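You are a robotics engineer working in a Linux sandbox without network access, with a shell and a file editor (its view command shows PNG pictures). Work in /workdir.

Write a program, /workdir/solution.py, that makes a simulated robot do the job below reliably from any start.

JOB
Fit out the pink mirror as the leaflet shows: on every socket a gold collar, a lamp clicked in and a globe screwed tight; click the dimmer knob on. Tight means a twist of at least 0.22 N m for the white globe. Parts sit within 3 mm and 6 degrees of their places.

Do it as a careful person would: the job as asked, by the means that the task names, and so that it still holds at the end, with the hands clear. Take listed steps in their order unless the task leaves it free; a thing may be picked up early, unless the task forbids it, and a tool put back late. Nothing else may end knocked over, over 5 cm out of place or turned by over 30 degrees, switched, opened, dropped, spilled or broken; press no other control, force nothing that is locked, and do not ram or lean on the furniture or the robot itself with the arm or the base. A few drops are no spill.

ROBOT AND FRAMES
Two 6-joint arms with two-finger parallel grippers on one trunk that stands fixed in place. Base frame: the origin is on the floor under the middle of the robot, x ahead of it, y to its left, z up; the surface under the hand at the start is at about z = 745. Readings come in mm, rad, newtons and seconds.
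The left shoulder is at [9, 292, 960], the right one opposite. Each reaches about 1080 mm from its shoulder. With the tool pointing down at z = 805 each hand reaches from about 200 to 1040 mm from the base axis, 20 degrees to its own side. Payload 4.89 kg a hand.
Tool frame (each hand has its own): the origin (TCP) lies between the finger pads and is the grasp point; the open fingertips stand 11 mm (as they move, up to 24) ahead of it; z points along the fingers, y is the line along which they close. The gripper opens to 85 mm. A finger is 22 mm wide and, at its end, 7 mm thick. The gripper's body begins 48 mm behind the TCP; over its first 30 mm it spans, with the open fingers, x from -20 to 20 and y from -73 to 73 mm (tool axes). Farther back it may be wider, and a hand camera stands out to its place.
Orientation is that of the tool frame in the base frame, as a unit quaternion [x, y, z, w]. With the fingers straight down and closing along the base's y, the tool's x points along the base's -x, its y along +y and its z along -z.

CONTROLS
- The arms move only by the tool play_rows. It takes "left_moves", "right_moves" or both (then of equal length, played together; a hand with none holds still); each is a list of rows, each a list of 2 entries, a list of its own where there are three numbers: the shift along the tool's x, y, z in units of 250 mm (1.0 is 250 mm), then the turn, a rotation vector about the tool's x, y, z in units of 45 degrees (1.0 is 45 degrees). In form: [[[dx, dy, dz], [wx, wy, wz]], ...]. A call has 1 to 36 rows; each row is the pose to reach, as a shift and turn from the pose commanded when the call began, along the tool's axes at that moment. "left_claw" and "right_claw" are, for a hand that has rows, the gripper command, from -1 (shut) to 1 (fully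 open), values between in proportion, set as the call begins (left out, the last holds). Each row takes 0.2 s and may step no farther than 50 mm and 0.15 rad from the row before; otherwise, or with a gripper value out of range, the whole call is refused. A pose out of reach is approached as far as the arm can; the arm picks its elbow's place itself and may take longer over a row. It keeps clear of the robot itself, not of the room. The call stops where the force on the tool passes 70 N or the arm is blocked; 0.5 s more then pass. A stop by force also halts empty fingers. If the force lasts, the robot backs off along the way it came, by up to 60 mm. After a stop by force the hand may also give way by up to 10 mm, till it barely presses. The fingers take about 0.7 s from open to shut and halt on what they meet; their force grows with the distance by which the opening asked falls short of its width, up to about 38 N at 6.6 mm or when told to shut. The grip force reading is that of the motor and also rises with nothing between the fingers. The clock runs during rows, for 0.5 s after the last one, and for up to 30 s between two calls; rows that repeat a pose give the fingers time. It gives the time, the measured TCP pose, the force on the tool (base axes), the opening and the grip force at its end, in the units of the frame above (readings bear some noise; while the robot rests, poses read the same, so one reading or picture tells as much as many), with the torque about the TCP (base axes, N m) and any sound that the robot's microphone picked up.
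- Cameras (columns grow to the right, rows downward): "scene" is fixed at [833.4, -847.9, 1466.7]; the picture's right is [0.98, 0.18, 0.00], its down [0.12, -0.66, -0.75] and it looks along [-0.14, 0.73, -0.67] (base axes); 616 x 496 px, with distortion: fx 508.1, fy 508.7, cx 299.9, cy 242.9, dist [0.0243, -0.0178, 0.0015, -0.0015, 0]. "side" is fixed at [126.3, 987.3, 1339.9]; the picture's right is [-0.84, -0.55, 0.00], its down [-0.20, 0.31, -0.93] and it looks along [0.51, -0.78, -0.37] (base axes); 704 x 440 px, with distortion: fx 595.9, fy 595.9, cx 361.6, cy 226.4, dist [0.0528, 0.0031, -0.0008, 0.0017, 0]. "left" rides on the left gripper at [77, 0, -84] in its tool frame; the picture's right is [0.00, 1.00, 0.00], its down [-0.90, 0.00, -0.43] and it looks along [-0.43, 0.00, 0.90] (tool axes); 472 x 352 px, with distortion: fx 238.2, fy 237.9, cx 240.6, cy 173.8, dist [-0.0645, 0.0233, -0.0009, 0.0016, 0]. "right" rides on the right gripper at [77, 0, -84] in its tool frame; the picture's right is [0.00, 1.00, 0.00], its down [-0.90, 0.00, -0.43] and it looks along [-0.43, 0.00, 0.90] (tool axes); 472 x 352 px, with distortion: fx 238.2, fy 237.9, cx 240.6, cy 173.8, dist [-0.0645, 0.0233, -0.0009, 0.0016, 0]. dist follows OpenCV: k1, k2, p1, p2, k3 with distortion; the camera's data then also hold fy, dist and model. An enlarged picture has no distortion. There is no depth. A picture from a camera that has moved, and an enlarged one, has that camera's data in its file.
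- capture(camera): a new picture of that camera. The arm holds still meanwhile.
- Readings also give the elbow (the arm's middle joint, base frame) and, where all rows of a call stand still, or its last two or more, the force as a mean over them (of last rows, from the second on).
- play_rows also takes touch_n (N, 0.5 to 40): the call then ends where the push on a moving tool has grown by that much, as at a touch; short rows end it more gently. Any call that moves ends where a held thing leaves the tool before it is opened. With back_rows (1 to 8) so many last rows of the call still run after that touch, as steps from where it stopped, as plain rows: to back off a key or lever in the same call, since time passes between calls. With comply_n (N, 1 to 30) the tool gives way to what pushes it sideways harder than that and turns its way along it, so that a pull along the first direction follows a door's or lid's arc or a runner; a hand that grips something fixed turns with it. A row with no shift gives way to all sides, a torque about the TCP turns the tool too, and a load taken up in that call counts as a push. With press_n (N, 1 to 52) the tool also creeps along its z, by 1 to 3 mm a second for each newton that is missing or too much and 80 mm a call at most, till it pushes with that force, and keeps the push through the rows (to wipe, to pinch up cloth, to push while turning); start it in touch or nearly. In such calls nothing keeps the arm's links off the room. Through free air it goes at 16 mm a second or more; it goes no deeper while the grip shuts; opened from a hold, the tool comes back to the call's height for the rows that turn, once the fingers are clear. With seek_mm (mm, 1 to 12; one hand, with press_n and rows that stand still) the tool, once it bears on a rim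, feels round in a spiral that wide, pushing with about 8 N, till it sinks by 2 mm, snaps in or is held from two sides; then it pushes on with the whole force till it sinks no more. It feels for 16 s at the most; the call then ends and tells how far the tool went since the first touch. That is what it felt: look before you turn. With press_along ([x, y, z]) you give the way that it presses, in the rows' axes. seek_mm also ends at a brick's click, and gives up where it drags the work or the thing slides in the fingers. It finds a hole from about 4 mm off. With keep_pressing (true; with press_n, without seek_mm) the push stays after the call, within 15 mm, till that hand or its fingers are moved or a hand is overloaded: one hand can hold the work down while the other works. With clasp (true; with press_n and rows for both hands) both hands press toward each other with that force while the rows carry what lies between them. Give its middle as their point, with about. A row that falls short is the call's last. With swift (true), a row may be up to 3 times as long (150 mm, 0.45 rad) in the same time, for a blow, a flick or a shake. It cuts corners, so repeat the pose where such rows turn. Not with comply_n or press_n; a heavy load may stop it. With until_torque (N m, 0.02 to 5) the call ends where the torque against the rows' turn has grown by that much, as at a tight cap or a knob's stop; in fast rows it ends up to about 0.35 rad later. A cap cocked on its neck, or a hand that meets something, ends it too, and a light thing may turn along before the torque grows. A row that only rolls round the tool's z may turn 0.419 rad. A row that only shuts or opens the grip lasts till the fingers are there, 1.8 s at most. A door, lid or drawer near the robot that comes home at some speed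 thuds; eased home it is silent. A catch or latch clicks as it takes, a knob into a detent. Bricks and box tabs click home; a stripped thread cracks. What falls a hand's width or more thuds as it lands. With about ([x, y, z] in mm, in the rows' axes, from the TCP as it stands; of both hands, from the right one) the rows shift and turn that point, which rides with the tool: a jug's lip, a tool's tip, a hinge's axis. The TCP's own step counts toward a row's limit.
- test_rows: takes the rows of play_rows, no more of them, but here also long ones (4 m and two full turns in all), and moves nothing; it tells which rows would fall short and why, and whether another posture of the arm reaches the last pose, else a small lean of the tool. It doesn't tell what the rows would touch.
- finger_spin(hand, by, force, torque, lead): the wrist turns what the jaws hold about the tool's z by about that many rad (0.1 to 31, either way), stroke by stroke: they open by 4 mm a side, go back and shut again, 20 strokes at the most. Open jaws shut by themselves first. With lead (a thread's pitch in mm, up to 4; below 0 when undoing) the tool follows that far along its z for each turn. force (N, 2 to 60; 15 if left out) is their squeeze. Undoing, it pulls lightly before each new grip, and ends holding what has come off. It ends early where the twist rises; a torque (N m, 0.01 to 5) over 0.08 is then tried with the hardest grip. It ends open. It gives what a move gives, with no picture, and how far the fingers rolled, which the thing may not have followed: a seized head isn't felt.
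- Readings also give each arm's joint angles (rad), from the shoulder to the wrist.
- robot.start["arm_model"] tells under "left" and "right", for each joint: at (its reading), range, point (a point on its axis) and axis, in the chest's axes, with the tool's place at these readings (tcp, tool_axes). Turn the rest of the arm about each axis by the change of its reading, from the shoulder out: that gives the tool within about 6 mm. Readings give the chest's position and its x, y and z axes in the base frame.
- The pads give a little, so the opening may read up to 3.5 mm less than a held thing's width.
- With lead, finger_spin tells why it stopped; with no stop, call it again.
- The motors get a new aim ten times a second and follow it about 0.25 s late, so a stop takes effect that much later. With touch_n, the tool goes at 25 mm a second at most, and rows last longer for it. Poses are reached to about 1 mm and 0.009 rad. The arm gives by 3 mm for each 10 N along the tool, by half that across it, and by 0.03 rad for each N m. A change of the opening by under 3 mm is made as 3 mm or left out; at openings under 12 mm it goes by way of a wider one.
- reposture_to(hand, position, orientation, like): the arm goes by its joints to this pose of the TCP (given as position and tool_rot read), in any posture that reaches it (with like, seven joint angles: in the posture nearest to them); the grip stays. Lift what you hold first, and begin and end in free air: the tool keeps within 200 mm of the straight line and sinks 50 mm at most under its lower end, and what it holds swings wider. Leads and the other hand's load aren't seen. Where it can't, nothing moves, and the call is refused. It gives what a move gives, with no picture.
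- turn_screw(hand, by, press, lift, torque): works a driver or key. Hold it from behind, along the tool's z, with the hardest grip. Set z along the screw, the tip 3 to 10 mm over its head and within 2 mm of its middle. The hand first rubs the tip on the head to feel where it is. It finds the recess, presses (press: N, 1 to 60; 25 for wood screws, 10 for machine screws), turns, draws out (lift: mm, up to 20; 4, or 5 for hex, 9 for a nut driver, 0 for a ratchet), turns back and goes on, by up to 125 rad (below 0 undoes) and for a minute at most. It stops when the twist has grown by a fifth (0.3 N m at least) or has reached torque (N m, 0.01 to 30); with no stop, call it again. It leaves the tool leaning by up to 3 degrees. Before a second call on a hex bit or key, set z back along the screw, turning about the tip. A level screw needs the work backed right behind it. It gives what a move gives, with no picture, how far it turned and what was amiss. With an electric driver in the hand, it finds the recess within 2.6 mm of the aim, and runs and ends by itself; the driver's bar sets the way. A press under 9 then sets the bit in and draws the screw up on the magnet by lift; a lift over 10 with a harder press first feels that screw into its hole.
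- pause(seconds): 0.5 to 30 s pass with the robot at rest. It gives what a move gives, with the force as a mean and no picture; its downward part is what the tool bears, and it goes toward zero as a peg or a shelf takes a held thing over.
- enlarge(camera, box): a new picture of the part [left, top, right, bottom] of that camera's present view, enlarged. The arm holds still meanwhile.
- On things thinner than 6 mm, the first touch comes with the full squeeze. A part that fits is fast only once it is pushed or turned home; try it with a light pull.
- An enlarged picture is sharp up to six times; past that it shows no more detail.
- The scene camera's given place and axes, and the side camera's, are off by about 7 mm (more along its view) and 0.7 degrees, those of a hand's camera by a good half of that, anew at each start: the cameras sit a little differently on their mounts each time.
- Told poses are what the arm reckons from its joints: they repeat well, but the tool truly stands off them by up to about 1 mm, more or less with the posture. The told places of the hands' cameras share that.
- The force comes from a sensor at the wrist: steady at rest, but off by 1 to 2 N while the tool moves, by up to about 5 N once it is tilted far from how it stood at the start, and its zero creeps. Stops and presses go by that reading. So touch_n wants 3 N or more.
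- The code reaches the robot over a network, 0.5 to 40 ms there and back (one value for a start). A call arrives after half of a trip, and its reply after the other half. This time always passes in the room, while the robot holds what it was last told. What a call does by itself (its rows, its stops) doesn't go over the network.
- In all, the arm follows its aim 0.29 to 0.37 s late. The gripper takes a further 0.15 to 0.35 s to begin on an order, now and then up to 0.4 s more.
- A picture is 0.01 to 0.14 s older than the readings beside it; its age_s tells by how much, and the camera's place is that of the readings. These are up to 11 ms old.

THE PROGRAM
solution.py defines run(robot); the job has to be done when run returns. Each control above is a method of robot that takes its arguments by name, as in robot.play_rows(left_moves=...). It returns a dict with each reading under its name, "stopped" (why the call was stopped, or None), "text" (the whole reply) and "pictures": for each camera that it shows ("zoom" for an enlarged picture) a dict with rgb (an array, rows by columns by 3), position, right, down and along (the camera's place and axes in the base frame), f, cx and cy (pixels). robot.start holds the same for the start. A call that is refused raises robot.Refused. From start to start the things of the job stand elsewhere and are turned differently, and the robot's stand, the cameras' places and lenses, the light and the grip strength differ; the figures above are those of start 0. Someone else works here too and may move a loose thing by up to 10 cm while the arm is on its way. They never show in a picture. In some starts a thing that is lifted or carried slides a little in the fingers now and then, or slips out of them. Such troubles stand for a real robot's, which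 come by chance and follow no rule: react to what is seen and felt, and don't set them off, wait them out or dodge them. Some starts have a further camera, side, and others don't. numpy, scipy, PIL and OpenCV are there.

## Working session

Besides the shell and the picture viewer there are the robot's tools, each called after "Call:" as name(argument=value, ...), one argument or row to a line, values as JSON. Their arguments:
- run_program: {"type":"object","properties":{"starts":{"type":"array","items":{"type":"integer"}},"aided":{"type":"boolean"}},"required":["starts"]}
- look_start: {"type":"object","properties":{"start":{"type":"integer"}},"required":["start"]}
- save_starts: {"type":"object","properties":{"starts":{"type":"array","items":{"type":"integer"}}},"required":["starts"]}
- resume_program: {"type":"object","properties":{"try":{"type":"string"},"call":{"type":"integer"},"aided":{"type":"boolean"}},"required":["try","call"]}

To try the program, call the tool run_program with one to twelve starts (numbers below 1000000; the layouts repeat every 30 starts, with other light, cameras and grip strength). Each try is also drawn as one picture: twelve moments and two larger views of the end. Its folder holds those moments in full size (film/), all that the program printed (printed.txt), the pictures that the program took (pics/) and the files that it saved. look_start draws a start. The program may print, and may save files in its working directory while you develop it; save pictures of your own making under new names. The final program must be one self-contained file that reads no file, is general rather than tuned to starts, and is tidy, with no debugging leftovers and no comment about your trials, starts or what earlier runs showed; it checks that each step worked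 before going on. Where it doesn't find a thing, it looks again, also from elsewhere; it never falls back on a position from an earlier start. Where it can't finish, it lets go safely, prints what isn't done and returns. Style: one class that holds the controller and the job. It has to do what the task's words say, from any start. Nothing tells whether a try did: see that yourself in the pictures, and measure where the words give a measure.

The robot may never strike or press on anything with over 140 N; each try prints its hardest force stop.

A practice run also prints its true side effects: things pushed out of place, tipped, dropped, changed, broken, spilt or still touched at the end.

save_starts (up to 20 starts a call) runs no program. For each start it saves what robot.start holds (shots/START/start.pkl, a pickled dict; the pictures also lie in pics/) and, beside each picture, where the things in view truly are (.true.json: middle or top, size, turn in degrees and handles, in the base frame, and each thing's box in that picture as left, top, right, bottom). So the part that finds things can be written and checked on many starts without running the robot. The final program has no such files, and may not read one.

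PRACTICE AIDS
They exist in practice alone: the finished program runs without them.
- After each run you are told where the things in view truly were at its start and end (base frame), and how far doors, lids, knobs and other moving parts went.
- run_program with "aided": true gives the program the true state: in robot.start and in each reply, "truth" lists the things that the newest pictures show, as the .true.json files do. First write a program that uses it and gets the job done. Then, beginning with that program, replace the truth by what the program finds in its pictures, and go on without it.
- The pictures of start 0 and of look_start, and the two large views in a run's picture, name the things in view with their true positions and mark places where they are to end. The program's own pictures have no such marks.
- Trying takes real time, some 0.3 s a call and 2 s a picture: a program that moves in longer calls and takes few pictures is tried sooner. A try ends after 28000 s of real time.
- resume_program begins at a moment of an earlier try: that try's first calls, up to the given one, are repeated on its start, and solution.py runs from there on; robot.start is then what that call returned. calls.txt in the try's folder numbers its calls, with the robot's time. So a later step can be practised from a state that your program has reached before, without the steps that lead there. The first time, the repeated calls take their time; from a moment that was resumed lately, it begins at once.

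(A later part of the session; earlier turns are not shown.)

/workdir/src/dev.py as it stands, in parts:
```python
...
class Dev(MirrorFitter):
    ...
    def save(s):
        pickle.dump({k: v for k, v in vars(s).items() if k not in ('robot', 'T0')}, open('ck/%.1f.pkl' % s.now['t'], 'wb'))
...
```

Call:
run_program(
  starts=[185,186,187,188,189,190,191,192,193,194,195,197],
)

```text
start 185: the program ran to its end; ended at 1371 s after 821 calls; force stops 0; side effects: none; picture: runs/050_start185/film.png
truly, at the start (base frame, mm): pink vanity mirror middle [655.0, 110.0, 779.0], turned -90.0 degrees; gold collar middle [839.0, 465.0, 757.0], turned 76.0 degrees; gold collar middle [807.0, 375.0, 758.0], turned -143.0 degrees; gold collar middle [780.0, 311.0, 758.0], turned -90.0 degrees; gold collar middle [675.0, 493.0, 758.0], turned 46.0 degrees; gold collar middle [706.0, 383.0, 758.0], turned -90.0 degrees; gold collar middle [706.0, 311.0, 758.0], turned -90.0 degrees; yellow lamp capsule middle [646.0, 423.0, 761.0], turned 137.0 degrees; white globe middle [807.0, -106.0, 775.0], turned 173.0 degrees; yellow lamp capsule middle [786.0, 480.0, 761.0], turned 93.0 degrees; white globe middle [679.0, -321.0, 766.0], turned -38.0 degrees; yellow lamp capsule middle [657.0, 387.0, 761.0], turned -97.0 degrees; white globe middle [798.0, -175.0, 775.0], turned 132.0 degrees; yellow lamp capsule middle [491.0, 304.0, 752.0], turned 139.0 degrees; white globe middle [675.0, -90.0, 781.0], turned -90.0 degrees; yellow lamp capsule middle [598.0, 377.0, 761.0], turned -26.0 degrees
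truly, at the end (base frame, mm): pink vanity mirror middle [655.0, 109.0, 779.0], turned -90.0 degrees; gold collar middle [654.0, 223.0, 788.0], turned 85.0 degrees; gold collar middle [733.0, 223.0, 788.0], turned -159.0 degrees; gold collar middle [733.0, -6.0, 788.0], turned -107.0 degrees; gold collar middle [576.0, 223.0, 788.0], turned -74.0 degrees; gold collar middle [655.0, -6.0, 788.0], turned -134.0 degrees; gold collar middle [578.0, -7.0, 788.0], turned -166.0 degrees; yellow lamp capsule middle [655.0, 224.0, 814.0], turned 90.0 degrees; white globe middle [577.0, 223.0, 820.0], turned -103.0 degrees; yellow lamp capsule middle [734.0, -6.0, 814.0], turned 91.0 degrees; white globe middle [578.0, -7.0, 820.0], turned -127.0 degrees; yellow lamp capsule middle [656.0, -6.0, 814.0], turned 92.0 degrees; white globe middle [655.0, 224.0, 820.0], turned -104.0 degrees; yellow lamp capsule middle [733.0, 224.0, 814.0], turned -89.0 degrees; white globe middle [733.0, 224.0, 820.0], turned 42.0 degrees; yellow lamp capsule middle [577.0, 223.0, 814.0], turned 90.0 degrees
Mishap: the collar is not where it was
Mishap: the collar is no longer there
The mirror is fitted out.

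start 186: the program ran to its end; ended at 1335 s after 822 calls; force stops 0; side effects: none; picture: runs/050_start186/film.png
truly, at the start (base frame, mm): pink vanity mirror middle [705.0, -90.0, 779.0], turned -90.0 degrees; gold collar middle [830.0, 255.0, 758.0], turned -90.0 degrees; gold collar middle [830.0, 183.0, 758.0], turned -90.0 degrees; gold collar middle [830.0, 111.0, 758.0], turned -90.0 degrees; gold collar middle [899.0, 196.0, 755.0], turned 35.0 degrees; gold collar middle [742.0, 273.0, 758.0], turned -118.0 degrees; gold collar middle [756.0, 111.0, 758.0], turned -90.0 degrees; yellow lamp capsule middle [893.0, 254.0, 758.0], turned -18.0 degrees; white globe middle [810.0, -290.0, 781.0], turned -90.0 degrees; yellow lamp capsule middle [759.0, 209.0, 761.0], turned 41.0 degrees; white globe middle [922.0, -344.0, 766.0], turned -87.0 degrees; yellow lamp capsule middle [753.0, 170.0, 761.0], turned -132.0 degrees; white globe middle [860.0, -491.0, 766.0], turned 168.0 degrees; yellow lamp capsule middle [622.0, 217.0, 761.0], turned -65.0 degrees; white globe middle [725.0, -290.0, 781.0], turned -90.0 degrees; yellow lamp capsule middle [635.0, 263.0, 761.0], turned 2.0 degrees
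truly, at the end (base frame, mm): pink vanity mirror middle [706.0, -91.0, 779.0], turned -90.0 degrees; gold collar middle [706.0, 24.0, 788.0], turned -135.0 degrees; gold collar middle [628.0, 25.0, 788.0], turned -108.0 degrees; gold collar middle [705.0, -206.0, 788.0], turned -148.0 degrees; gold collar middle [627.0, -206.0, 788.0], turned -27.0 degrees; gold collar middle [784.0, 23.0, 788.0], turned -161.0 degrees; gold collar middle [783.0, -206.0, 788.0], turned -104.0 degrees; yellow lamp capsule middle [784.0, 24.0, 814.0], turned 91.0 degrees; white globe middle [783.0, -206.0, 820.0], turned -57.0 degrees; yellow lamp capsule middle [705.0, -206.0, 814.0], turned 90.0 degrees; white globe middle [627.0, -206.0, 820.0], turned 56.0 degrees; yellow lamp capsule middle [706.0, 24.0, 814.0], turned -92.0 degrees; white globe middle [628.0, 24.0, 820.0], turned -165.0 degrees; yellow lamp capsule middle [627.0, -206.0, 814.0], turned 87.0 degrees; white globe middle [784.0, 24.0, 820.0], turned -70.0 degrees; yellow lamp capsule middle [628.0, 24.0, 814.0], turned -90.0 degrees
Mishap: the left hand was stopped: stopped in row 1 (left hand): the held thing left the tool; the commanded pose is now the measured one
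Mishap: the collar is no longer there
The mirror is fitted out.

start 187: the program ran to its end; ended at 1229 s after 752 calls; force stops 0; side effects: none; picture: runs/050_start187/film.png
truly, at the start (base frame, mm): pink vanity mirror middle [707.0, -91.0, 779.0], turned 91.0 degrees; gold collar middle [824.0, 257.0, 758.0], turned 79.0 degrees; gold collar middle [825.0, 186.0, 758.0], turned 109.0 degrees; gold collar middle [797.0, 124.0, 758.0], turned -179.0 degrees; gold collar middle [678.0, 303.0, 755.0], turned 141.0 degrees; gold collar middle [667.0, 178.0, 758.0], turned 95.0 degrees; gold collar middle [680.0, 107.0, 758.0], turned 127.0 degrees; yellow lamp capsule middle [749.0, 153.0, 761.0], turned -2.0 degrees; white globe middle [760.0, -290.0, 781.0], turned -90.0 degrees; yellow lamp capsule middle [739.0, 277.0, 761.0], turned -163.0 degrees; white globe middle [666.0, -423.0, 775.0], turned 82.0 degrees; yellow lamp capsule middle [691.0, 253.0, 761.0], turned 96.0 degrees; white globe middle [657.0, -503.0, 766.0], turned 162.0 degrees; yellow lamp capsule middle [598.0, 267.0, 761.0], turned 116.0 degrees; white globe middle [654.0, -296.0, 775.0], turned -72.0 degrees; yellow lamp capsule middle [557.0, -16.0, 761.0], turned -177.0 degrees
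truly, at the end (base frame, mm): pink vanity mirror middle [708.0, -90.0, 779.0], turned 91.0 degrees; gold collar middle [631.0, -205.0, 788.0], turned 46.0 degrees; gold collar middle [706.0, 25.0, 788.0], turned 93.0 degrees; gold collar middle [787.0, -205.0, 788.0], turned 168.0 degrees; gold collar middle [628.0, 24.0, 788.0], turned 178.0 degrees; gold collar middle [708.0, -204.0, 788.0], turned 65.0 degrees; gold collar middle [784.0, 25.0, 788.0], turned 129.0 degrees; yellow lamp capsule middle [707.0, 25.0, 814.0], turned 91.0 degrees; white globe middle [787.0, -204.0, 820.0], turned -29.0 degrees; yellow lamp capsule middle [631.0, -205.0, 814.0], turned 92.0 degrees; white globe middle [631.0, -205.0, 820.0], turned -166.0 degrees; yellow lamp capsule middle [785.0, 26.0, 814.0], turned 92.0 degrees; white globe middle [707.0, 25.0, 820.0], turned -149.0 degrees; yellow lamp capsule middle [629.0, 25.0, 814.0], turned -89.0 degrees; white globe middle [785.0, 26.0, 820.0], turned -147.0 degrees; yellow lamp capsule middle [787.0, -204.0, 814.0], turned 93.0 degrees
The mirror is fitted out.

start 188: the program ran to its end; ended at 1265 s after 766 calls; force stops 0; side effects: none; picture: runs/050_start188/film.png
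truly, at the start (base frame, mm): pink vanity mirror middle [705.0, -40.0, 779.0], turned -90.0 degrees; gold collar middle [830.0, 305.0, 758.0], turned -90.0 degrees; gold collar middle [792.0, 226.0, 758.0], turned -115.0 degrees; gold collar middle [858.0, 135.0, 758.0], turned 80.0 degrees; gold collar middle [733.0, 333.0, 758.0], turned -123.0 degrees; gold collar middle [729.0, 247.0, 758.0], turned -2.0 degrees; gold collar middle [756.0, 161.0, 758.0], turned -90.0 degrees; yellow lamp capsule middle [872.0, 333.0, 761.0], turned -7.0 degrees; white globe middle [810.0, -240.0, 781.0], turned -90.0 degrees; yellow lamp capsule middle [704.0, 362.0, 752.0], turned -101.0 degrees; white globe middle [874.0, -316.0, 775.0], turned 127.0 degrees; yellow lamp capsule middle [903.0, 240.0, 752.0], turned -21.0 degrees; white globe middle [710.0, -397.0, 775.0], turned 68.0 degrees; yellow lamp capsule middle [575.0, 379.0, 753.0], turned -120.0 degrees; white globe middle [725.0, -240.0, 781.0], turned -90.0 degrees; yellow lamp capsule middle [527.0, 302.0, 752.0], turned 131.0 degrees
truly, at the end (base frame, mm): pink vanity mirror middle [705.0, -40.0, 779.0], turned -90.0 degrees; gold collar middle [627.0, -155.0, 788.0], turned -121.0 degrees; gold collar middle [783.0, 75.0, 788.0], turned -127.0 degrees; gold collar middle [704.0, -155.0, 788.0], turned 53.0 degrees; gold collar middle [627.0, 75.0, 788.0], turned -138.0 degrees; gold collar middle [705.0, 74.0, 788.0], turned -15.0 degrees; gold collar middle [782.0, -156.0, 788.0], turned -115.0 degrees; yellow lamp capsule middle [706.0, 75.0, 814.0], turned 90.0 degrees; white globe middle [784.0, 74.0, 820.0], turned 22.0 degrees; yellow lamp capsule middle [628.0, 75.0, 814.0], turned 91.0 degrees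; white globe middle [704.0, -155.0, 820.0], turned -159.0 degrees; yellow lamp capsule middle [626.0, -155.0, 814.0], turned -90.0 degrees; white globe middle [706.0, 75.0, 820.0], turned -144.0 degrees; yellow lamp capsule middle [782.0, -156.0, 814.0], turned 89.0 degrees; white globe middle [782.0, -156.0, 820.0], turned -23.0 degrees; yellow lamp capsule middle [784.0, 74.0, 814.0], turned -90.0 degrees
The mirror is fitted out.

start 189: the program ran to its end; ended at 1285 s after 753 calls; force stops 0; side effects: none; picture: runs/050_start189/film.png
truly, at the start (base frame, mm): pink vanity mirror middle [714.0, -29.0, 779.0], turned -1.0 degrees; gold collar middle [823.0, 321.0, 758.0], turned 136.0 degrees; gold collar middle [895.0, 309.0, 756.0], turned -125.0 degrees; gold collar middle [830.0, 211.0, 758.0], turned -90.0 degrees; gold collar middle [756.0, 355.0, 758.0], turned -90.0 degrees; gold collar middle [756.0, 283.0, 758.0], turned -90.0 degrees; gold collar middle [749.0, 222.0, 758.0], turned 158.0 degrees; yellow lamp capsule middle [698.0, 323.0, 761.0], turned 161.0 degrees; white globe middle [837.0, -190.0, 775.0], turned 9.0 degrees; yellow lamp capsule middle [699.0, 381.0, 761.0], turned 85.0 degrees; white globe middle [860.0, -308.0, 775.0], turned -134.0 degrees; yellow lamp capsule middle [682.0, 177.0, 761.0], turned -14.0 degrees; white globe middle [883.0, -404.0, 766.0], turned 158.0 degrees; yellow lamp capsule middle [637.0, 134.0, 761.0], turned -33.0 degrees; white globe middle [753.0, -202.0, 775.0], turned -96.0 degrees; yellow lamp capsule middle [518.0, 137.0, 752.0], turned 157.0 degrees
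truly, at the end (base frame, mm): pink vanity mirror middle [715.0, -29.0, 779.0], turned -1.0 degrees; gold collar middle [600.0, 51.0, 788.0], turned 101.0 degrees; gold collar middle [828.0, -109.0, 788.0], turned -178.0 degrees; gold collar middle [830.0, 47.0, 788.0], turned -101.0 degrees; gold collar middle [830.0, -30.0, 788.0], turned -120.0 degrees; gold collar middle [599.0, -104.0, 788.0], turned -119.0 degrees; gold collar middle [599.0, -26.0, 788.0], turned 163.0 degrees; yellow lamp capsule middle [600.0, -27.0, 814.0], turned 179.0 degrees; white globe middle [831.0, 47.0, 820.0], turned -137.0 degrees; yellow lamp capsule middle [598.0, -105.0, 814.0], turned 178.0 degrees; white globe middle [598.0, -105.0, 820.0], turned -161.0 degrees; yellow lamp capsule middle [601.0, 51.0, 814.0], turned 178.0 degrees; white globe middle [601.0, 51.0, 820.0], turned -117.0 degrees; yellow lamp capsule middle [828.0, -109.0, 814.0], turned 179.0 degrees; white globe middle [830.0, -31.0, 820.0], turned -152.0 degrees; yellow lamp capsule middle [831.0, 47.0, 814.0], turned 179.0 degrees
The mirror is fitted out.

start 190: the program ran to its end; ended at 1321 s after 808 calls; force stops 0; side effects: none; picture: runs/050_start190/film.png
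truly, at the start (base frame, mm): pink vanity mirror middle [705.0, -90.0, 779.0], turned -90.0 degrees; gold collar middle [872.0, 259.0, 758.0], turned -4.0 degrees; gold collar middle [877.0, 190.0, 758.0], turned 164.0 degrees; gold collar middle [830.0, 111.0, 758.0], turned -90.0 degrees; gold collar middle [797.0, 256.0, 758.0], turned 97.0 degrees; gold collar middle [756.0, 183.0, 758.0], turned -90.0 degrees; gold collar middle [756.0, 111.0, 758.0], turned -90.0 degrees; yellow lamp capsule middle [651.0, 351.0, 753.0], turned -69.0 degrees; white globe middle [810.0, -290.0, 781.0], turned -90.0 degrees; yellow lamp capsule middle [710.0, 165.0, 761.0], turned 111.0 degrees; white globe middle [790.0, -509.0, 766.0], turned 22.0 degrees; yellow lamp capsule middle [688.0, 219.0, 761.0], turned -18.0 degrees; white globe middle [755.0, -423.0, 775.0], turned 170.0 degrees; yellow lamp capsule middle [575.0, 91.0, 761.0], turned -147.0 degrees; white globe middle [740.0, -289.0, 775.0], turned -45.0 degrees; yellow lamp capsule middle [651.0, 260.0, 761.0], turned -157.0 degrees
truly, at the end (base frame, mm): pink vanity mirror middle [705.0, -91.0, 779.0], turned -90.0 degrees; gold collar middle [627.0, 24.0, 788.0], turned -24.0 degrees; gold collar middle [784.0, 24.0, 788.0], turned 178.0 degrees; gold collar middle [704.0, -206.0, 788.0], turned -89.0 degrees; gold collar middle [706.0, 24.0, 788.0], turned 80.0 degrees; gold collar middle [627.0, -206.0, 788.0], turned -152.0 degrees; gold collar middle [782.0, -206.0, 788.0], turned -104.0 degrees; yellow lamp capsule middle [783.0, 24.0, 814.0], turned -90.0 degrees; white globe middle [783.0, -206.0, 820.0], turned -27.0 degrees; yellow lamp capsule middle [705.0, 24.0, 814.0], turned -90.0 degrees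; white globe middle [705.0, -206.0, 820.0], turned -162.0 degrees; yellow lamp capsule middle [705.0, -206.0, 814.0], turned -90.0 degrees; white globe middle [627.0, 24.0, 820.0], turned -151.0 degrees; yellow lamp capsule middle [783.0, -206.0, 814.0], turned 90.0 degrees; white globe middle [783.0, 24.0, 820.0], turned -137.0 degrees; yellow lamp capsule middle [627.0, -206.0, 814.0], turned -90.0 degrees
Mishap: the collar is no longer properly held
Letting go: the left hand was stopped: stopped in row 1 (left hand): the held thing left the tool; the commanded pose is now the measured one
Mishap: the left hand did not get the collar
Mishap: the left hand was stopped: stopped in row 2 (left hand): the held thing left the tool; the commanded pose is now the measured one
The mirror is fitted out.

start 191: the program ran to its end; ended at 1360 s after 826 calls; force stops 0; side effects: none; picture: runs/050_start191/film.png
truly, at the start (base frame, mm): pink vanity mirror middle [655.0, 110.0, 779.0], turned -90.0 degrees; gold collar middle [780.0, 455.0, 758.0], turned -90.0 degrees; gold collar middle [780.0, 383.0, 758.0], turned -90.0 degrees; gold collar middle [780.0, 311.0, 758.0], turned -90.0 degrees; gold collar middle [846.0, 414.0, 755.0], turned -48.0 degrees; gold collar middle [706.0, 383.0, 758.0], turned -90.0 degrees; gold collar middle [706.0, 311.0, 758.0], turned -90.0 degrees; yellow lamp capsule middle [703.0, 511.0, 752.0], turned -44.0 degrees; white globe middle [801.0, -88.0, 775.0], turned 157.0 degrees; yellow lamp capsule middle [669.0, 504.0, 752.0], turned 78.0 degrees; white globe middle [678.0, -178.0, 775.0], turned 82.0 degrees; yellow lamp capsule middle [836.0, 559.0, 753.0], turned 96.0 degrees; white globe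 middle [680.0, -359.0, 766.0], turned -17.0 degrees; yellow lamp capsule middle [625.0, 418.0, 761.0], turned 38.0 degrees; white globe middle [659.0, -79.0, 775.0], turned 106.0 degrees; yellow lamp capsule middle [481.0, 434.0, 752.0], turned 114.0 degrees
truly, at the end (base frame, mm): pink vanity mirror middle [655.0, 111.0, 779.0], turned -90.0 degrees; gold collar middle [733.0, -5.0, 788.0], turned -123.0 degrees; gold collar middle [733.0, 225.0, 788.0], turned -107.0 degrees; gold collar middle [654.0, -4.0, 788.0], turned -111.0 degrees; gold collar middle [577.0, 226.0, 788.0], turned -66.0 degrees; gold collar middle [576.0, -5.0, 788.0], turned -130.0 degrees; gold collar middle [655.0, 226.0, 788.0], turned -93.0 degrees; yellow lamp capsule middle [577.0, -4.0, 814.0], turned -92.0 degrees; white globe middle [733.0, 226.0, 820.0], turned -134.0 degrees; yellow lamp capsule middle [577.0, 226.0, 814.0], turned 92.0 degrees; white globe middle [655.0, -4.0, 820.0], turned -153.0 degrees; yellow lamp capsule middle [655.0, -4.0, 814.0], turned -89.0 degrees; white globe middle [577.0, -4.0, 820.0], turned -10.0 degrees; yellow lamp capsule middle [655.0, 226.0, 814.0], turned -90.0 degrees; white globe middle [733.0, -4.0, 820.0], turned -154.0 degrees; yellow lamp capsule middle [733.0, 226.0, 814.0], turned -91.0 degrees
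The mirror is fitted out.

start 192: the program ran to its end; ended at 1299 s after 798 calls; force stops 0; side effects: none; picture: runs/050_start192/film.png
truly, at the start (base frame, mm): pink vanity mirror middle [605.0, 10.0, 779.0], turned -90.0 degrees; gold collar middle [730.0, 355.0, 758.0], turned -90.0 degrees; gold collar middle [770.0, 289.0, 758.0], turned 52.0 degrees; gold collar middle [747.0, 214.0, 758.0], turned -91.0 degrees; gold collar middle [589.0, 400.0, 756.0], turned -172.0 degrees; gold collar middle [637.0, 278.0, 758.0], turned -97.0 degrees; gold collar middle [656.0, 211.0, 758.0], turned -90.0 degrees; yellow lamp capsule middle [618.0, 472.0, 753.0], turned 116.0 degrees; white globe middle [710.0, -190.0, 781.0], turned -90.0 degrees; yellow lamp capsule middle [661.0, 353.0, 761.0], turned 75.0 degrees; white globe middle [607.0, -253.0, 775.0], turned -15.0 degrees; yellow lamp capsule middle [588.0, 176.0, 761.0], turned 9.0 degrees; white globe middle [782.0, -411.0, 766.0], turned 37.0 degrees; yellow lamp capsule middle [425.0, 316.0, 753.0], turned -147.0 degrees; white globe middle [753.0, 21.0, 775.0], turned 83.0 degrees; yellow lamp capsule middle [485.0, 180.0, 761.0], turned -107.0 degrees
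truly, at the end (base frame, mm): pink vanity mirror middle [605.0, 9.0, 779.0], turned -90.0 degrees; gold collar middle [527.0, 124.0, 788.0], turned -122.0 degrees; gold collar middle [605.0, -106.0, 788.0], turned 32.0 degrees; gold collar middle [606.0, 124.0, 788.0], turned -104.0 degrees; gold collar middle [527.0, -106.0, 788.0], turned -147.0 degrees; gold collar middle [682.0, -106.0, 788.0], turned -122.0 degrees; gold collar middle [684.0, 124.0, 788.0], turned -94.0 degrees; yellow lamp capsule middle [606.0, 124.0, 814.0], turned -91.0 degrees; white globe middle [684.0, 123.0, 820.0], turned -6.0 degrees; yellow lamp capsule middle [605.0, -106.0, 814.0], turned 89.0 degrees; white globe middle [605.0, -106.0, 820.0], turned 92.0 degrees; yellow lamp capsule middle [684.0, 123.0, 814.0], turned -91.0 degrees; white globe middle [528.0, 124.0, 820.0], turned -156.0 degrees; yellow lamp capsule middle [528.0, 124.0, 814.0], turned 90.0 degrees; white globe middle [683.0, -107.0, 820.0], turned 84.0 degrees; yellow lamp capsule middle [683.0, -107.0, 814.0], turned -91.0 degrees
The mirror is fitted out.

start 193: the program ran to its end; ended at 1432 s after 866 calls; force stops 0; side effects: none; picture: runs/050_start193/film.png
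truly, at the start (base frame, mm): pink vanity mirror middle [605.0, 60.0, 779.0], turned -90.0 degrees; gold collar middle [716.0, 448.0, 756.0], turned 67.0 degrees; gold collar middle [751.0, 358.0, 758.0], turned -175.0 degrees; gold collar middle [756.0, 166.0, 758.0], turned 166.0 degrees; gold collar middle [586.0, 371.0, 758.0], turned -179.0 degrees; gold collar middle [656.0, 333.0, 758.0], turned -90.0 degrees; gold collar middle [654.0, 276.0, 758.0], turned -99.0 degrees; yellow lamp capsule middle [795.0, 310.0, 758.0], turned -21.0 degrees; white globe middle [720.0, -130.0, 775.0], turned -138.0 degrees; yellow lamp capsule middle [613.0, 425.0, 761.0], turned 77.0 degrees; white globe middle [783.0, -232.0, 775.0], turned 180.0 degrees; yellow lamp capsule middle [575.0, 232.0, 761.0], turned -99.0 degrees; white globe middle [804.0, -325.0, 767.0], turned 79.0 degrees; yellow lamp capsule middle [494.0, 339.0, 761.0], turned -29.0 degrees; white globe middle [627.0, -123.0, 775.0], turned 89.0 degrees; yellow lamp capsule middle [440.0, 449.0, 752.0], turned -3.0 degrees
truly, at the end (base frame, mm): pink vanity mirror middle [604.0, 59.0, 779.0], turned -90.0 degrees; gold collar middle [526.0, 175.0, 788.0], turned -49.0 degrees; gold collar middle [604.0, 174.0, 788.0], turned 162.0 degrees; gold collar middle [682.0, 175.0, 788.0], turned 159.0 degrees; gold collar middle [525.0, -55.0, 788.0], turned -150.0 degrees; gold collar middle [604.0, -55.0, 788.0], turned -116.0 degrees; gold collar middle [682.0, -56.0, 788.0], turned -113.0 degrees; yellow lamp capsule middle [604.0, 174.0, 814.0], turned -90.0 degrees; white globe middle [682.0, -56.0, 820.0], turned -128.0 degrees; yellow lamp capsule middle [682.0, 174.0, 814.0], turned 90.0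 degrees; white globe middle [526.0, 174.0, 820.0], turned -115.0 degrees; yellow lamp capsule middle [682.0, -56.0, 814.0], turned 91.0 degrees; white globe middle [604.0, 174.0, 820.0], turned -113.0 degrees; yellow lamp capsule middle [526.0, -56.0, 814.0], turned 91.0 degrees; white globe middle [604.0, -56.0, 820.0], turned -165.0 degrees; yellow lamp capsule middle [604.0, -56.0, 814.0], turned 90.0 degrees
The mirror is fitted out.

start 194: the program ran to its end; ended at 1305 s after 805 calls; force stops 0; side effects: none; picture: runs/050_start194/film.png
truly, at the start (base frame, mm): pink vanity mirror middle [605.0, -90.0, 779.0], turned -90.0 degrees; gold collar middle [741.0, 190.0, 758.0], turned -54.0 degrees; gold collar middle [786.0, 285.0, 756.0], turned 61.0 degrees; gold collar middle [745.0, 121.0, 758.0], turned 29.0 degrees; gold collar middle [628.0, 268.0, 758.0], turned 155.0 degrees; gold collar middle [656.0, 183.0, 758.0], turned -90.0 degrees; gold collar middle [656.0, 111.0, 758.0], turned -90.0 degrees; yellow lamp capsule middle [601.0, 86.0, 761.0], turned 108.0 degrees; white globe middle [696.0, -279.0, 775.0], turned -119.0 degrees; yellow lamp capsule middle [585.0, 148.0, 761.0], turned 22.0 degrees; white globe middle [668.0, -357.0, 775.0], turned -156.0 degrees; yellow lamp capsule middle [577.0, 217.0, 761.0], turned 43.0 degrees; white globe middle [756.0, -430.0, 775.0], turned 72.0 degrees; yellow lamp capsule middle [458.0, 327.0, 753.0], turned -54.0 degrees; white globe middle [625.0, -290.0, 781.0], turned -90.0 degrees; yellow lamp capsule middle [434.0, 87.0, 752.0], turned 2.0 degrees
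truly, at the end (base frame, mm): pink vanity mirror middle [606.0, -89.0, 779.0], turned -90.0 degrees; gold collar middle [605.0, -204.0, 788.0], turned -78.0 degrees; gold collar middle [529.0, 27.0, 788.0], turned 4.0 degrees; gold collar middle [527.0, -204.0, 788.0], turned 6.0 degrees; gold collar middle [607.0, 26.0, 788.0], turned 134.0 degrees; gold collar middle [684.0, 25.0, 788.0], turned -100.0 degrees; gold collar middle [683.0, -204.0, 788.0], turned -106.0 degrees; yellow lamp capsule middle [685.0, 25.0, 814.0], turned 89.0 degrees; white globe middle [685.0, 25.0, 820.0], turned -142.0 degrees; yellow lamp capsule middle [606.0, -204.0, 814.0], turned -90.0 degrees; white globe middle [606.0, -204.0, 820.0], turned -165.0 degrees; yellow lamp capsule middle [529.0, 26.0, 814.0], turned 90.0 degrees; white globe middle [607.0, 26.0, 820.0], turned -152.0 degrees; yellow lamp capsule middle [607.0, 26.0, 814.0], turned -89.0 degrees; white globe middle [684.0, -205.0, 820.0], turned -23.0 degrees; yellow lamp capsule middle [684.0, -205.0, 814.0], turned 89.0 degrees
Mishap: the globe is no longer there
The mirror is fitted out.

start 195: the program ran to its end; ended at 1353 s after 797 calls; force stops 0; side effects: none; picture: runs/050_start195/film.png
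truly, at the start (base frame, mm): pink vanity mirror middle [610.0, 43.0, 779.0], turned -168.0 degrees; gold collar middle [741.0, 442.0, 758.0], turned 119.0 degrees; gold collar middle [730.0, 333.0, 758.0], turned -90.0 degrees; gold collar middle [734.0, 279.0, 758.0], turned -1.0 degrees; gold collar middle [656.0, 405.0, 758.0], turned -90.0 degrees; gold collar middle [656.0, 333.0, 758.0], turned -90.0 degrees; gold collar middle [656.0, 261.0, 758.0], turned -90.0 degrees; yellow lamp capsule middle [604.0, 371.0, 761.0], turned 147.0 degrees; white globe middle [710.0, -140.0, 781.0], turned -90.0 degrees; yellow lamp capsule middle [575.0, 333.0, 774.0], turned -90.0 degrees; white globe middle [729.0, -303.0, 775.0], turned 123.0 degrees; yellow lamp capsule middle [608.0, 287.0, 761.0], turned 140.0 degrees; white globe middle [647.0, -255.0, 775.0], turned 5.0 degrees; yellow lamp capsule middle [524.0, 281.0, 761.0], turned 36.0 degrees; white globe middle [625.0, -140.0, 781.0], turned -90.0 degrees; yellow lamp capsule middle [556.0, 414.0, 761.0], turned 151.0 degrees
truly, at the end (base frame, mm): pink vanity mirror middle [610.0, 43.0, 779.0], turned -168.0 degrees; gold collar middle [482.0, 95.0, 788.0], turned 17.0 degrees; gold collar middle [499.0, 19.0, 788.0], turned -104.0 degrees; gold collar middle [513.0, -58.0, 788.0], turned 27.0 degrees; gold collar middle [707.0, 143.0, 788.0], turned -87.0 degrees; gold collar middle [723.0, 66.0, 788.0], turned -105.0 degrees; gold collar middle [739.0, -10.0, 788.0], turned -108.0 degrees; yellow lamp capsule middle [723.0, 66.0, 814.0], turned -168.0 degrees; white globe middle [723.0, 66.0, 820.0], turned 19.0 degrees; yellow lamp capsule middle [739.0, -10.0, 814.0], turned -168.0 degrees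; white globe middle [514.0, -57.0, 820.0], turned -134.0 degrees; yellow lamp capsule middle [707.0, 142.0, 814.0], turned -168.0 degrees; white globe middle [707.0, 142.0, 820.0], turned 132.0 degrees; yellow lamp capsule middle [498.0, 19.0, 814.0], turned -169.0 degrees; white globe middle [739.0, -10.0, 820.0], turned 15.0 degrees; yellow lamp capsule middle [482.0, 95.0, 814.0], turned -167.0 degrees
Mishap: the fingers met something beside the collar
The mirror is fitted out.

start 197: the program ran to its end; ended at 1292 s after 792 calls; force stops 0; side effects: none; picture: runs/050_start197/film.png
truly, at the start (base frame, mm): pink vanity mirror middle [655.0, 10.0, 779.0], turned -90.0 degrees; gold collar middle [834.0, 375.0, 758.0], turned 47.0 degrees; gold collar middle [780.0, 283.0, 758.0], turned -90.0 degrees; gold collar middle [797.0, 216.0, 758.0], turned 60.0 degrees; gold collar middle [757.0, 362.0, 758.0], turned -115.0 degrees; gold collar middle [710.0, 272.0, 758.0], turned -90.0 degrees; gold collar middle [706.0, 211.0, 758.0], turned -90.0 degrees; yellow lamp capsule middle [711.0, 404.0, 752.0], turned 90.0 degrees; white globe middle [760.0, -190.0, 781.0], turned -90.0 degrees; yellow lamp capsule middle [663.0, 246.0, 761.0], turned -71.0 degrees; white globe middle [791.0, -416.0, 766.0], turned -64.0 degrees; yellow lamp capsule middle [647.0, 329.0, 761.0], turned 178.0 degrees; white globe middle [750.0, -442.0, 766.0], turned 173.0 degrees; yellow lamp capsule middle [498.0, 324.0, 752.0], turned -159.0 degrees; white globe middle [692.0, -175.0, 775.0], turned 20.0 degrees; yellow lamp capsule middle [478.0, 263.0, 752.0], turned 108.0 degrees
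truly, at the end (base frame, mm): pink vanity mirror middle [654.0, 11.0, 779.0], turned -90.0 degrees; gold collar middle [577.0, 126.0, 788.0], turned 15.0 degrees; gold collar middle [653.0, -104.0, 788.0], turned -117.0 degrees; gold collar middle [731.0, -105.0, 788.0], turned 37.0 degrees; gold collar middle [575.0, -103.0, 788.0], turned -161.0 degrees; gold collar middle [654.0, 126.0, 788.0], turned -102.0 degrees; gold collar middle [733.0, 125.0, 788.0], turned -96.0 degrees; yellow lamp capsule middle [653.0, -104.0, 814.0], turned -90.0 degrees; white globe middle [732.0, 125.0, 820.0], turned -32.0 degrees; yellow lamp capsule middle [654.0, 126.0, 814.0], turned 90.0 degrees; white globe middle [654.0, 126.0, 820.0], turned -29.0 degrees; yellow lamp capsule middle [731.0, -105.0, 814.0], turned 92.0 degrees; white globe middle [576.0, 126.0, 820.0], turned -177.0 degrees; yellow lamp capsule middle [575.0, -104.0, 814.0], turned -94.0 degrees; white globe middle [731.0, -105.0, 820.0], turned 62.0 degrees; yellow lamp capsule middle [732.0, 125.0, 814.0], turned -90.0 degrees
Mishap: the lamp is not where it was
Mishap: the lamp is no longer there
The mirror is fitted out.
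```

```bash
cd /workdir; ls runs/050_start185 runs/050_start185/film; head -c 1500 runs/050_start185/calls.txt; echo; tail -12 runs/050_start185/calls.txt | cut -c1-300; for s in 185 186 187 188 189 190 191 192 193 194 195 197; do echo $s snap $(grep -c -i snap runs/050_start$s/calls.txt) pop $(grep -c -i -w pop runs/050_start$s/calls.txt) thud $(grep -c -i thud runs/050_start$s/calls.txt) crack $(grep -c -i crack runs/050_start$s/calls.txt); done
```

```text
runs/050_start185:
calls.txt
film
film.png
pics
printed.txt
solution.py

runs/050_start185/film:
00_0s.png
01_45s.png
02_95s.png
03_138s.png
04_196s.png
05_319s.png
06_450s.png
07_696s.png
08_822s.png
09_961s.png
10_1186s.png
11_1371s.png
1 1.1 s play_rows
2 3.0 s play_rows
3 3.0 s enlarge
4 3.1 s enlarge
5 3.1 s enlarge
6 3.2 s enlarge
7 6.8 s play_rows
8 9.2 s play_rows
9 9.2 s enlarge
10 10.9 s play_rows
11 10.9 s enlarge
12 14.6 s play_rows
13 14.6 s enlarge
14 14.6 s enlarge
15 14.7 s enlarge
16 18.4 s play_rows
17 18.4 s enlarge
18 18.4 s enlarge
19 18.4 s enlarge
20 18.5 s enlarge
21 20.2 s play_rows
22 20.2 s enlarge
23 20.3 s enlarge
24 24.0 s play_rows
25 24.0 s enlarge
26 24.0 s enlarge
27 24.1 s enlarge
28 29.3 s play_rows
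29 31.6 s play_rows
30 32.4 s play_rows
31 37.0 s play_rows
32 41.5 s play_rows
33 41.5 s enlarge
34 41.5 s enlarge
35 41.5 s enlarge
36 45.2 s play_rows
37 45.2 s enlarge
38 45.3 s enlarge
39 45.3 s enlarge
40 45.4 s enlarge
41 47.1 s play_rows
42 47.1 s enlarge
43 47.1 s enlarge
44 47.2 s enlarge
45 50.9 s play_rows
46 50.9 s enlarge
47 51.0 s enlarge
48 51.0 s enlarge
49 56.4 s play_rows
50 58.6 s play_rows
51 59.5 s play_rows
52 63.2 s play_rows
53 63.2 s enlarge
54 66.1 s play_rows
55 66.2 s enlarge
56 68.9 s play_rows
57 68.9 s enlarge
58 72.2 s play_rows
59 72.2 s enlarge
60 74.9 s play_rows
61 74.9 s enlarge
62 78.1 s play_rows
63 78.1 s enlarge
64 82.4 s play_rows
65 85.4 s play_rows
66 85.5 s enlarge
67 88.4 s play_rows
68 88.4 s enlarge
69 91.3 s play_rows
70 91.3 s enlarge
71 94.7 s play_rows
72 94.7 s enlarge
73 97.3 s play_rows
74 97.3 s enlarge
75 100.2 s play_rows
76 100.2 s enlarge
77 106.2 s play_rows
78 106.2 s enlarge
79 107.7 s play_rows
80 107.7 s enlarge
81
810 1351.0 s play_rows
811 1351.8 s play_rows
812 1354.5 s play_rows
813 1354.5 s enlarge
814 1354.6 s enlarge
815 1356.3 s play_rows
816 1359.2 s play_rows
817 1362.2 s play_rows
818 1363.1 s play_rows
819 1364.8 s play_rows
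820 1365.9 s play_rows
821 1370.8 s play_rows
185 snap 0 pop 0 thud 0 crack 0
186 snap 0 pop 0 thud 0 crack 0
187 snap 0 pop 0 thud 0 crack 0
188 snap 0 pop 0 thud 0 crack 0
189 snap 0 pop 0 thud 0 crack 0
190 snap 0 pop 0 thud 0 crack 0
191 snap 0 pop 0 thud 0 crack 0
192 snap 0 pop 0 thud 0 crack 0
193 snap 0 pop 0 thud 0 crack 0
194 snap 0 pop 0 thud 0 crack 0
195 snap 0 pop 0 thud 0 crack 0
197 snap 0 pop 0 thud 0 crack 0
```

View /workdir/runs/050_start190/film.png

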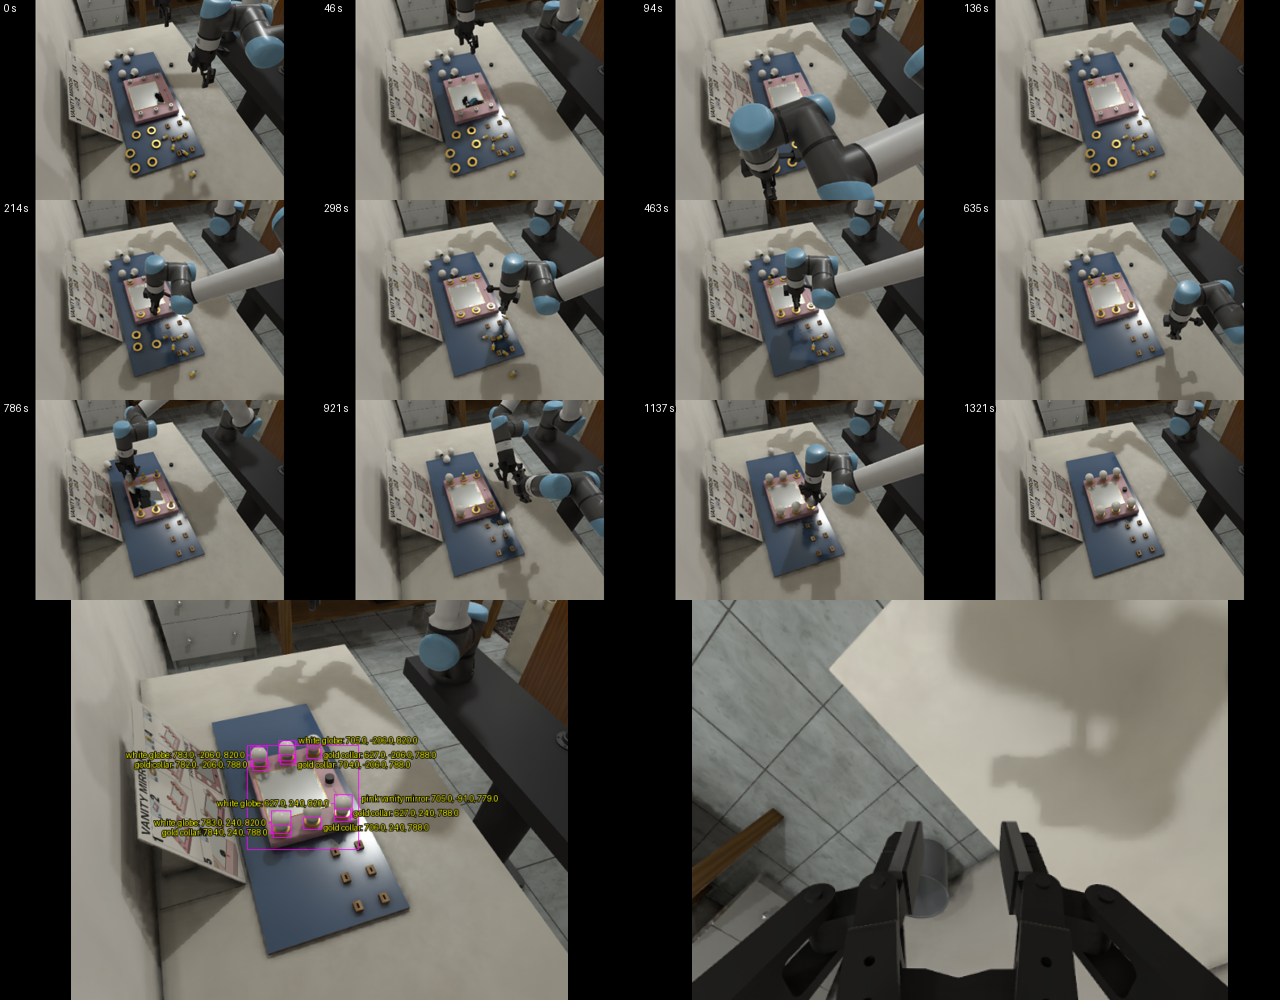

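```bash
cd /workdir && cat > endm.py <<'E'
import sys, glob, numpy as np
from PIL import Image, ImageDraw
run=sys.argv[1]
ds=sorted(glob.glob(f'runs/{run}_start*'))
tiles=[]
for d in ds:
    f=sorted(glob.glob(d+'/film/*.png'))[-1]
    im=Image.open(f).convert('RGB'); a=np.asarray(im).astype(float)
    S=a.sum(2)+15
    blue=((a[...,0]-a[...,2])/S<-.08)
    import cv2
    pink=((a[...,0]-a[...,1])/S>.06)&((a[...,1]-a[...,2])/S<.035)&(S>200)
    n,l,st,c=cv2.connectedComponentsWithStats(cv2.morphologyEx(pink.astype('uint8'),cv2.MORPH_CLOSE,np.ones((7,7))))
    near=cv2.dilate(blue.astype('uint8'),np.ones((9,9)))>0
    best=max(range(1,n),key=lambda i:((l==i)&near).sum()*st[i,4])
    x,y,w,h=st[best,:4]; cx,cy=x+w/2,y+h/2-8; r=max(w,h)*.72
    t=im.crop((int(cx-r),int(cy-r),int(cx+r),int(cy+r))).resize((400,400),Image.LANCZOS)
    ImageDraw.Draw(t).text((4,4),d.split('_')[-1],fill=(255,255,0)); tiles.append(t)
M=Image.new('RGB',(1600,400*((len(tiles)+3)//4)))
for i,t in enumerate(tiles): M.paste(t,(i%4*400,i//4*400))
M.save(f'v/end_{run}.png')
E
python3 endm.py 050; ls runs/050_start190/pics | tail -8; ls runs/050_start190/pics | wc -l
```

```text
853_zoom.json
853_zoom.png
855_zoom.json
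855_zoom.png
860_zoom.json
860_zoom.png
861_zoom.json
861_zoom.png
452
```

View /workdir/v/end_050.png

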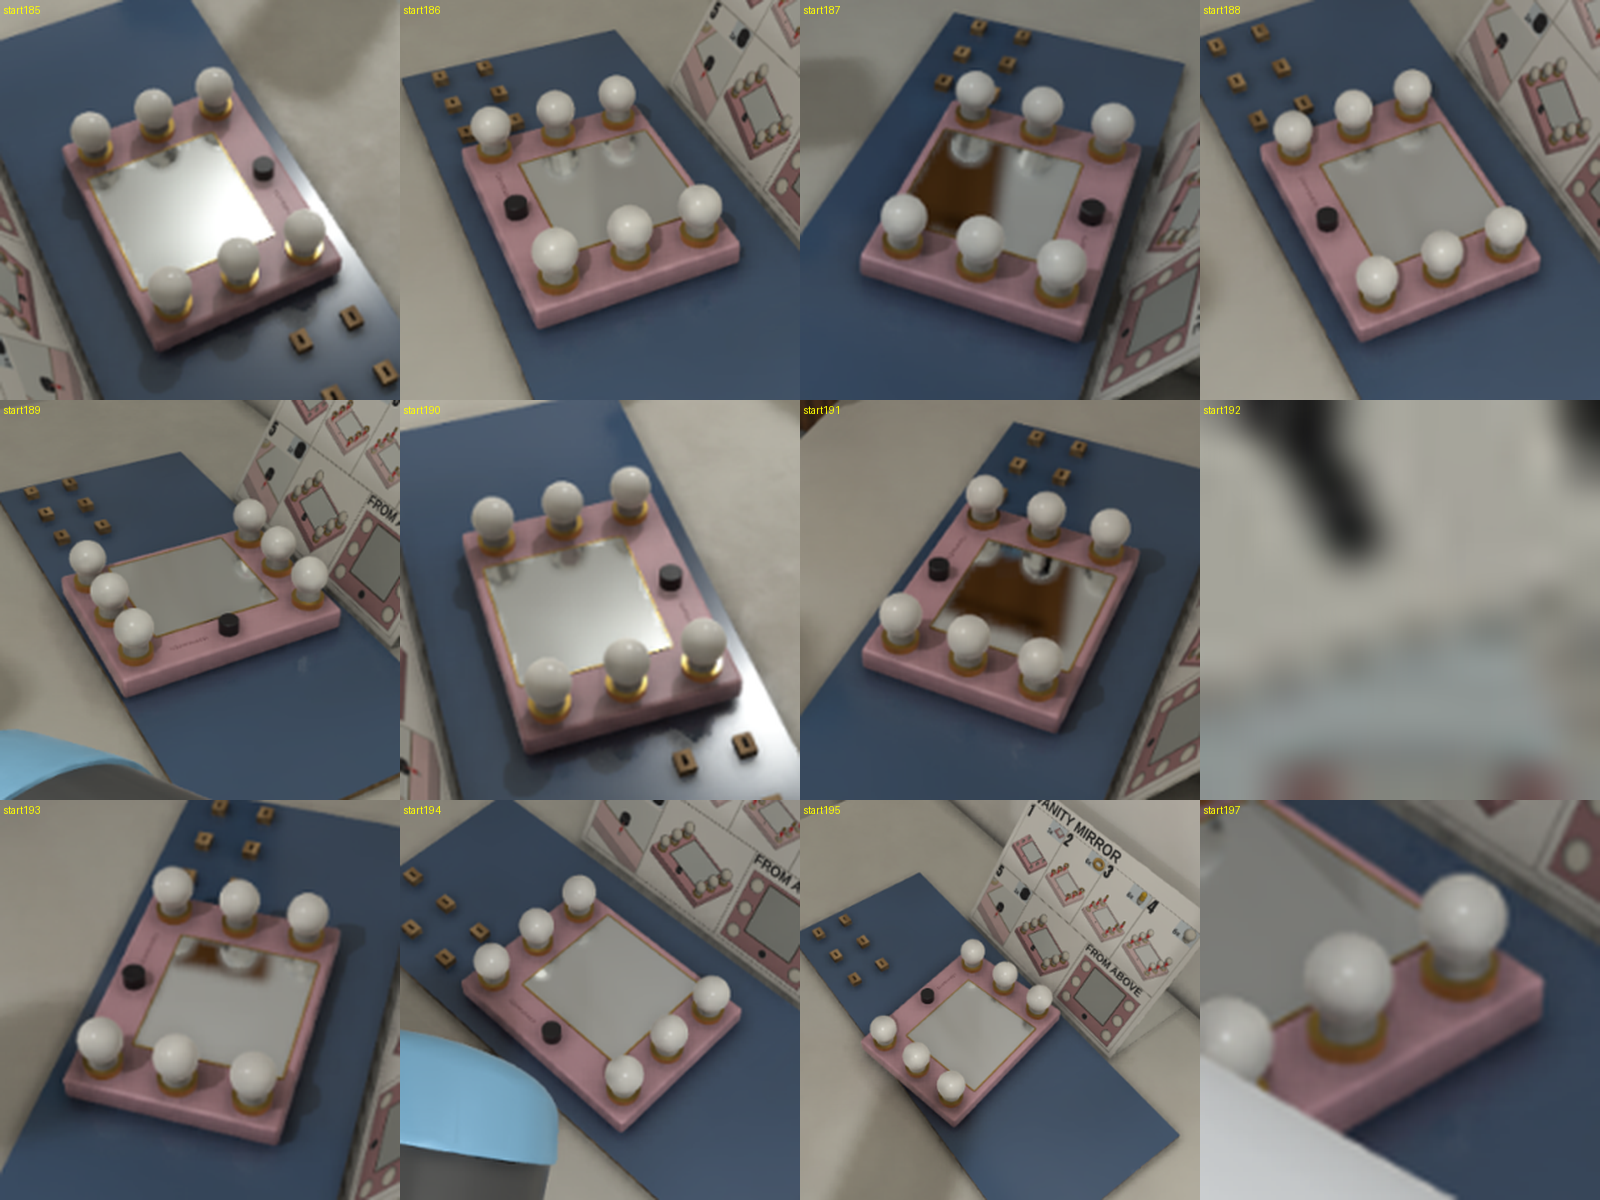

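```bash
cd /workdir && python3 - <<'E'
import glob
from PIL import Image
rows=[]
for s in (192,197):
    d=f'runs/050_start{s}'
    fs=[sorted(glob.glob(d+'/film/*.png'))[-1]]+sorted(glob.glob(d+'/pics/*.png'),key=lambda f:int(f.split('/')[-1].split('_')[0]))[-3:]
    print(fs)
    rows.append([Image.open(f).convert('RGB') for f in fs])
M=Image.new('RGB',(1600,760))
for j,r in enumerate(rows):
    for i,im in enumerate(r):
        im.thumbnail((400,380)); M.paste(im,(i*400,j*380))
M.save('v/end_050b.png')
E
```

```text
['runs/050_start192/film/11_1299s.png', 'runs/050_start192/pics/845_zoom.png', 'runs/050_start192/pics/850_zoom.png', 'runs/050_start192/pics/851_zoom.png']
['runs/050_start197/film/11_1292s.png', 'runs/050_start197/pics/836_zoom.png', 'runs/050_start197/pics/842_zoom.png', 'runs/050_start197/pics/843_zoom.png']
```

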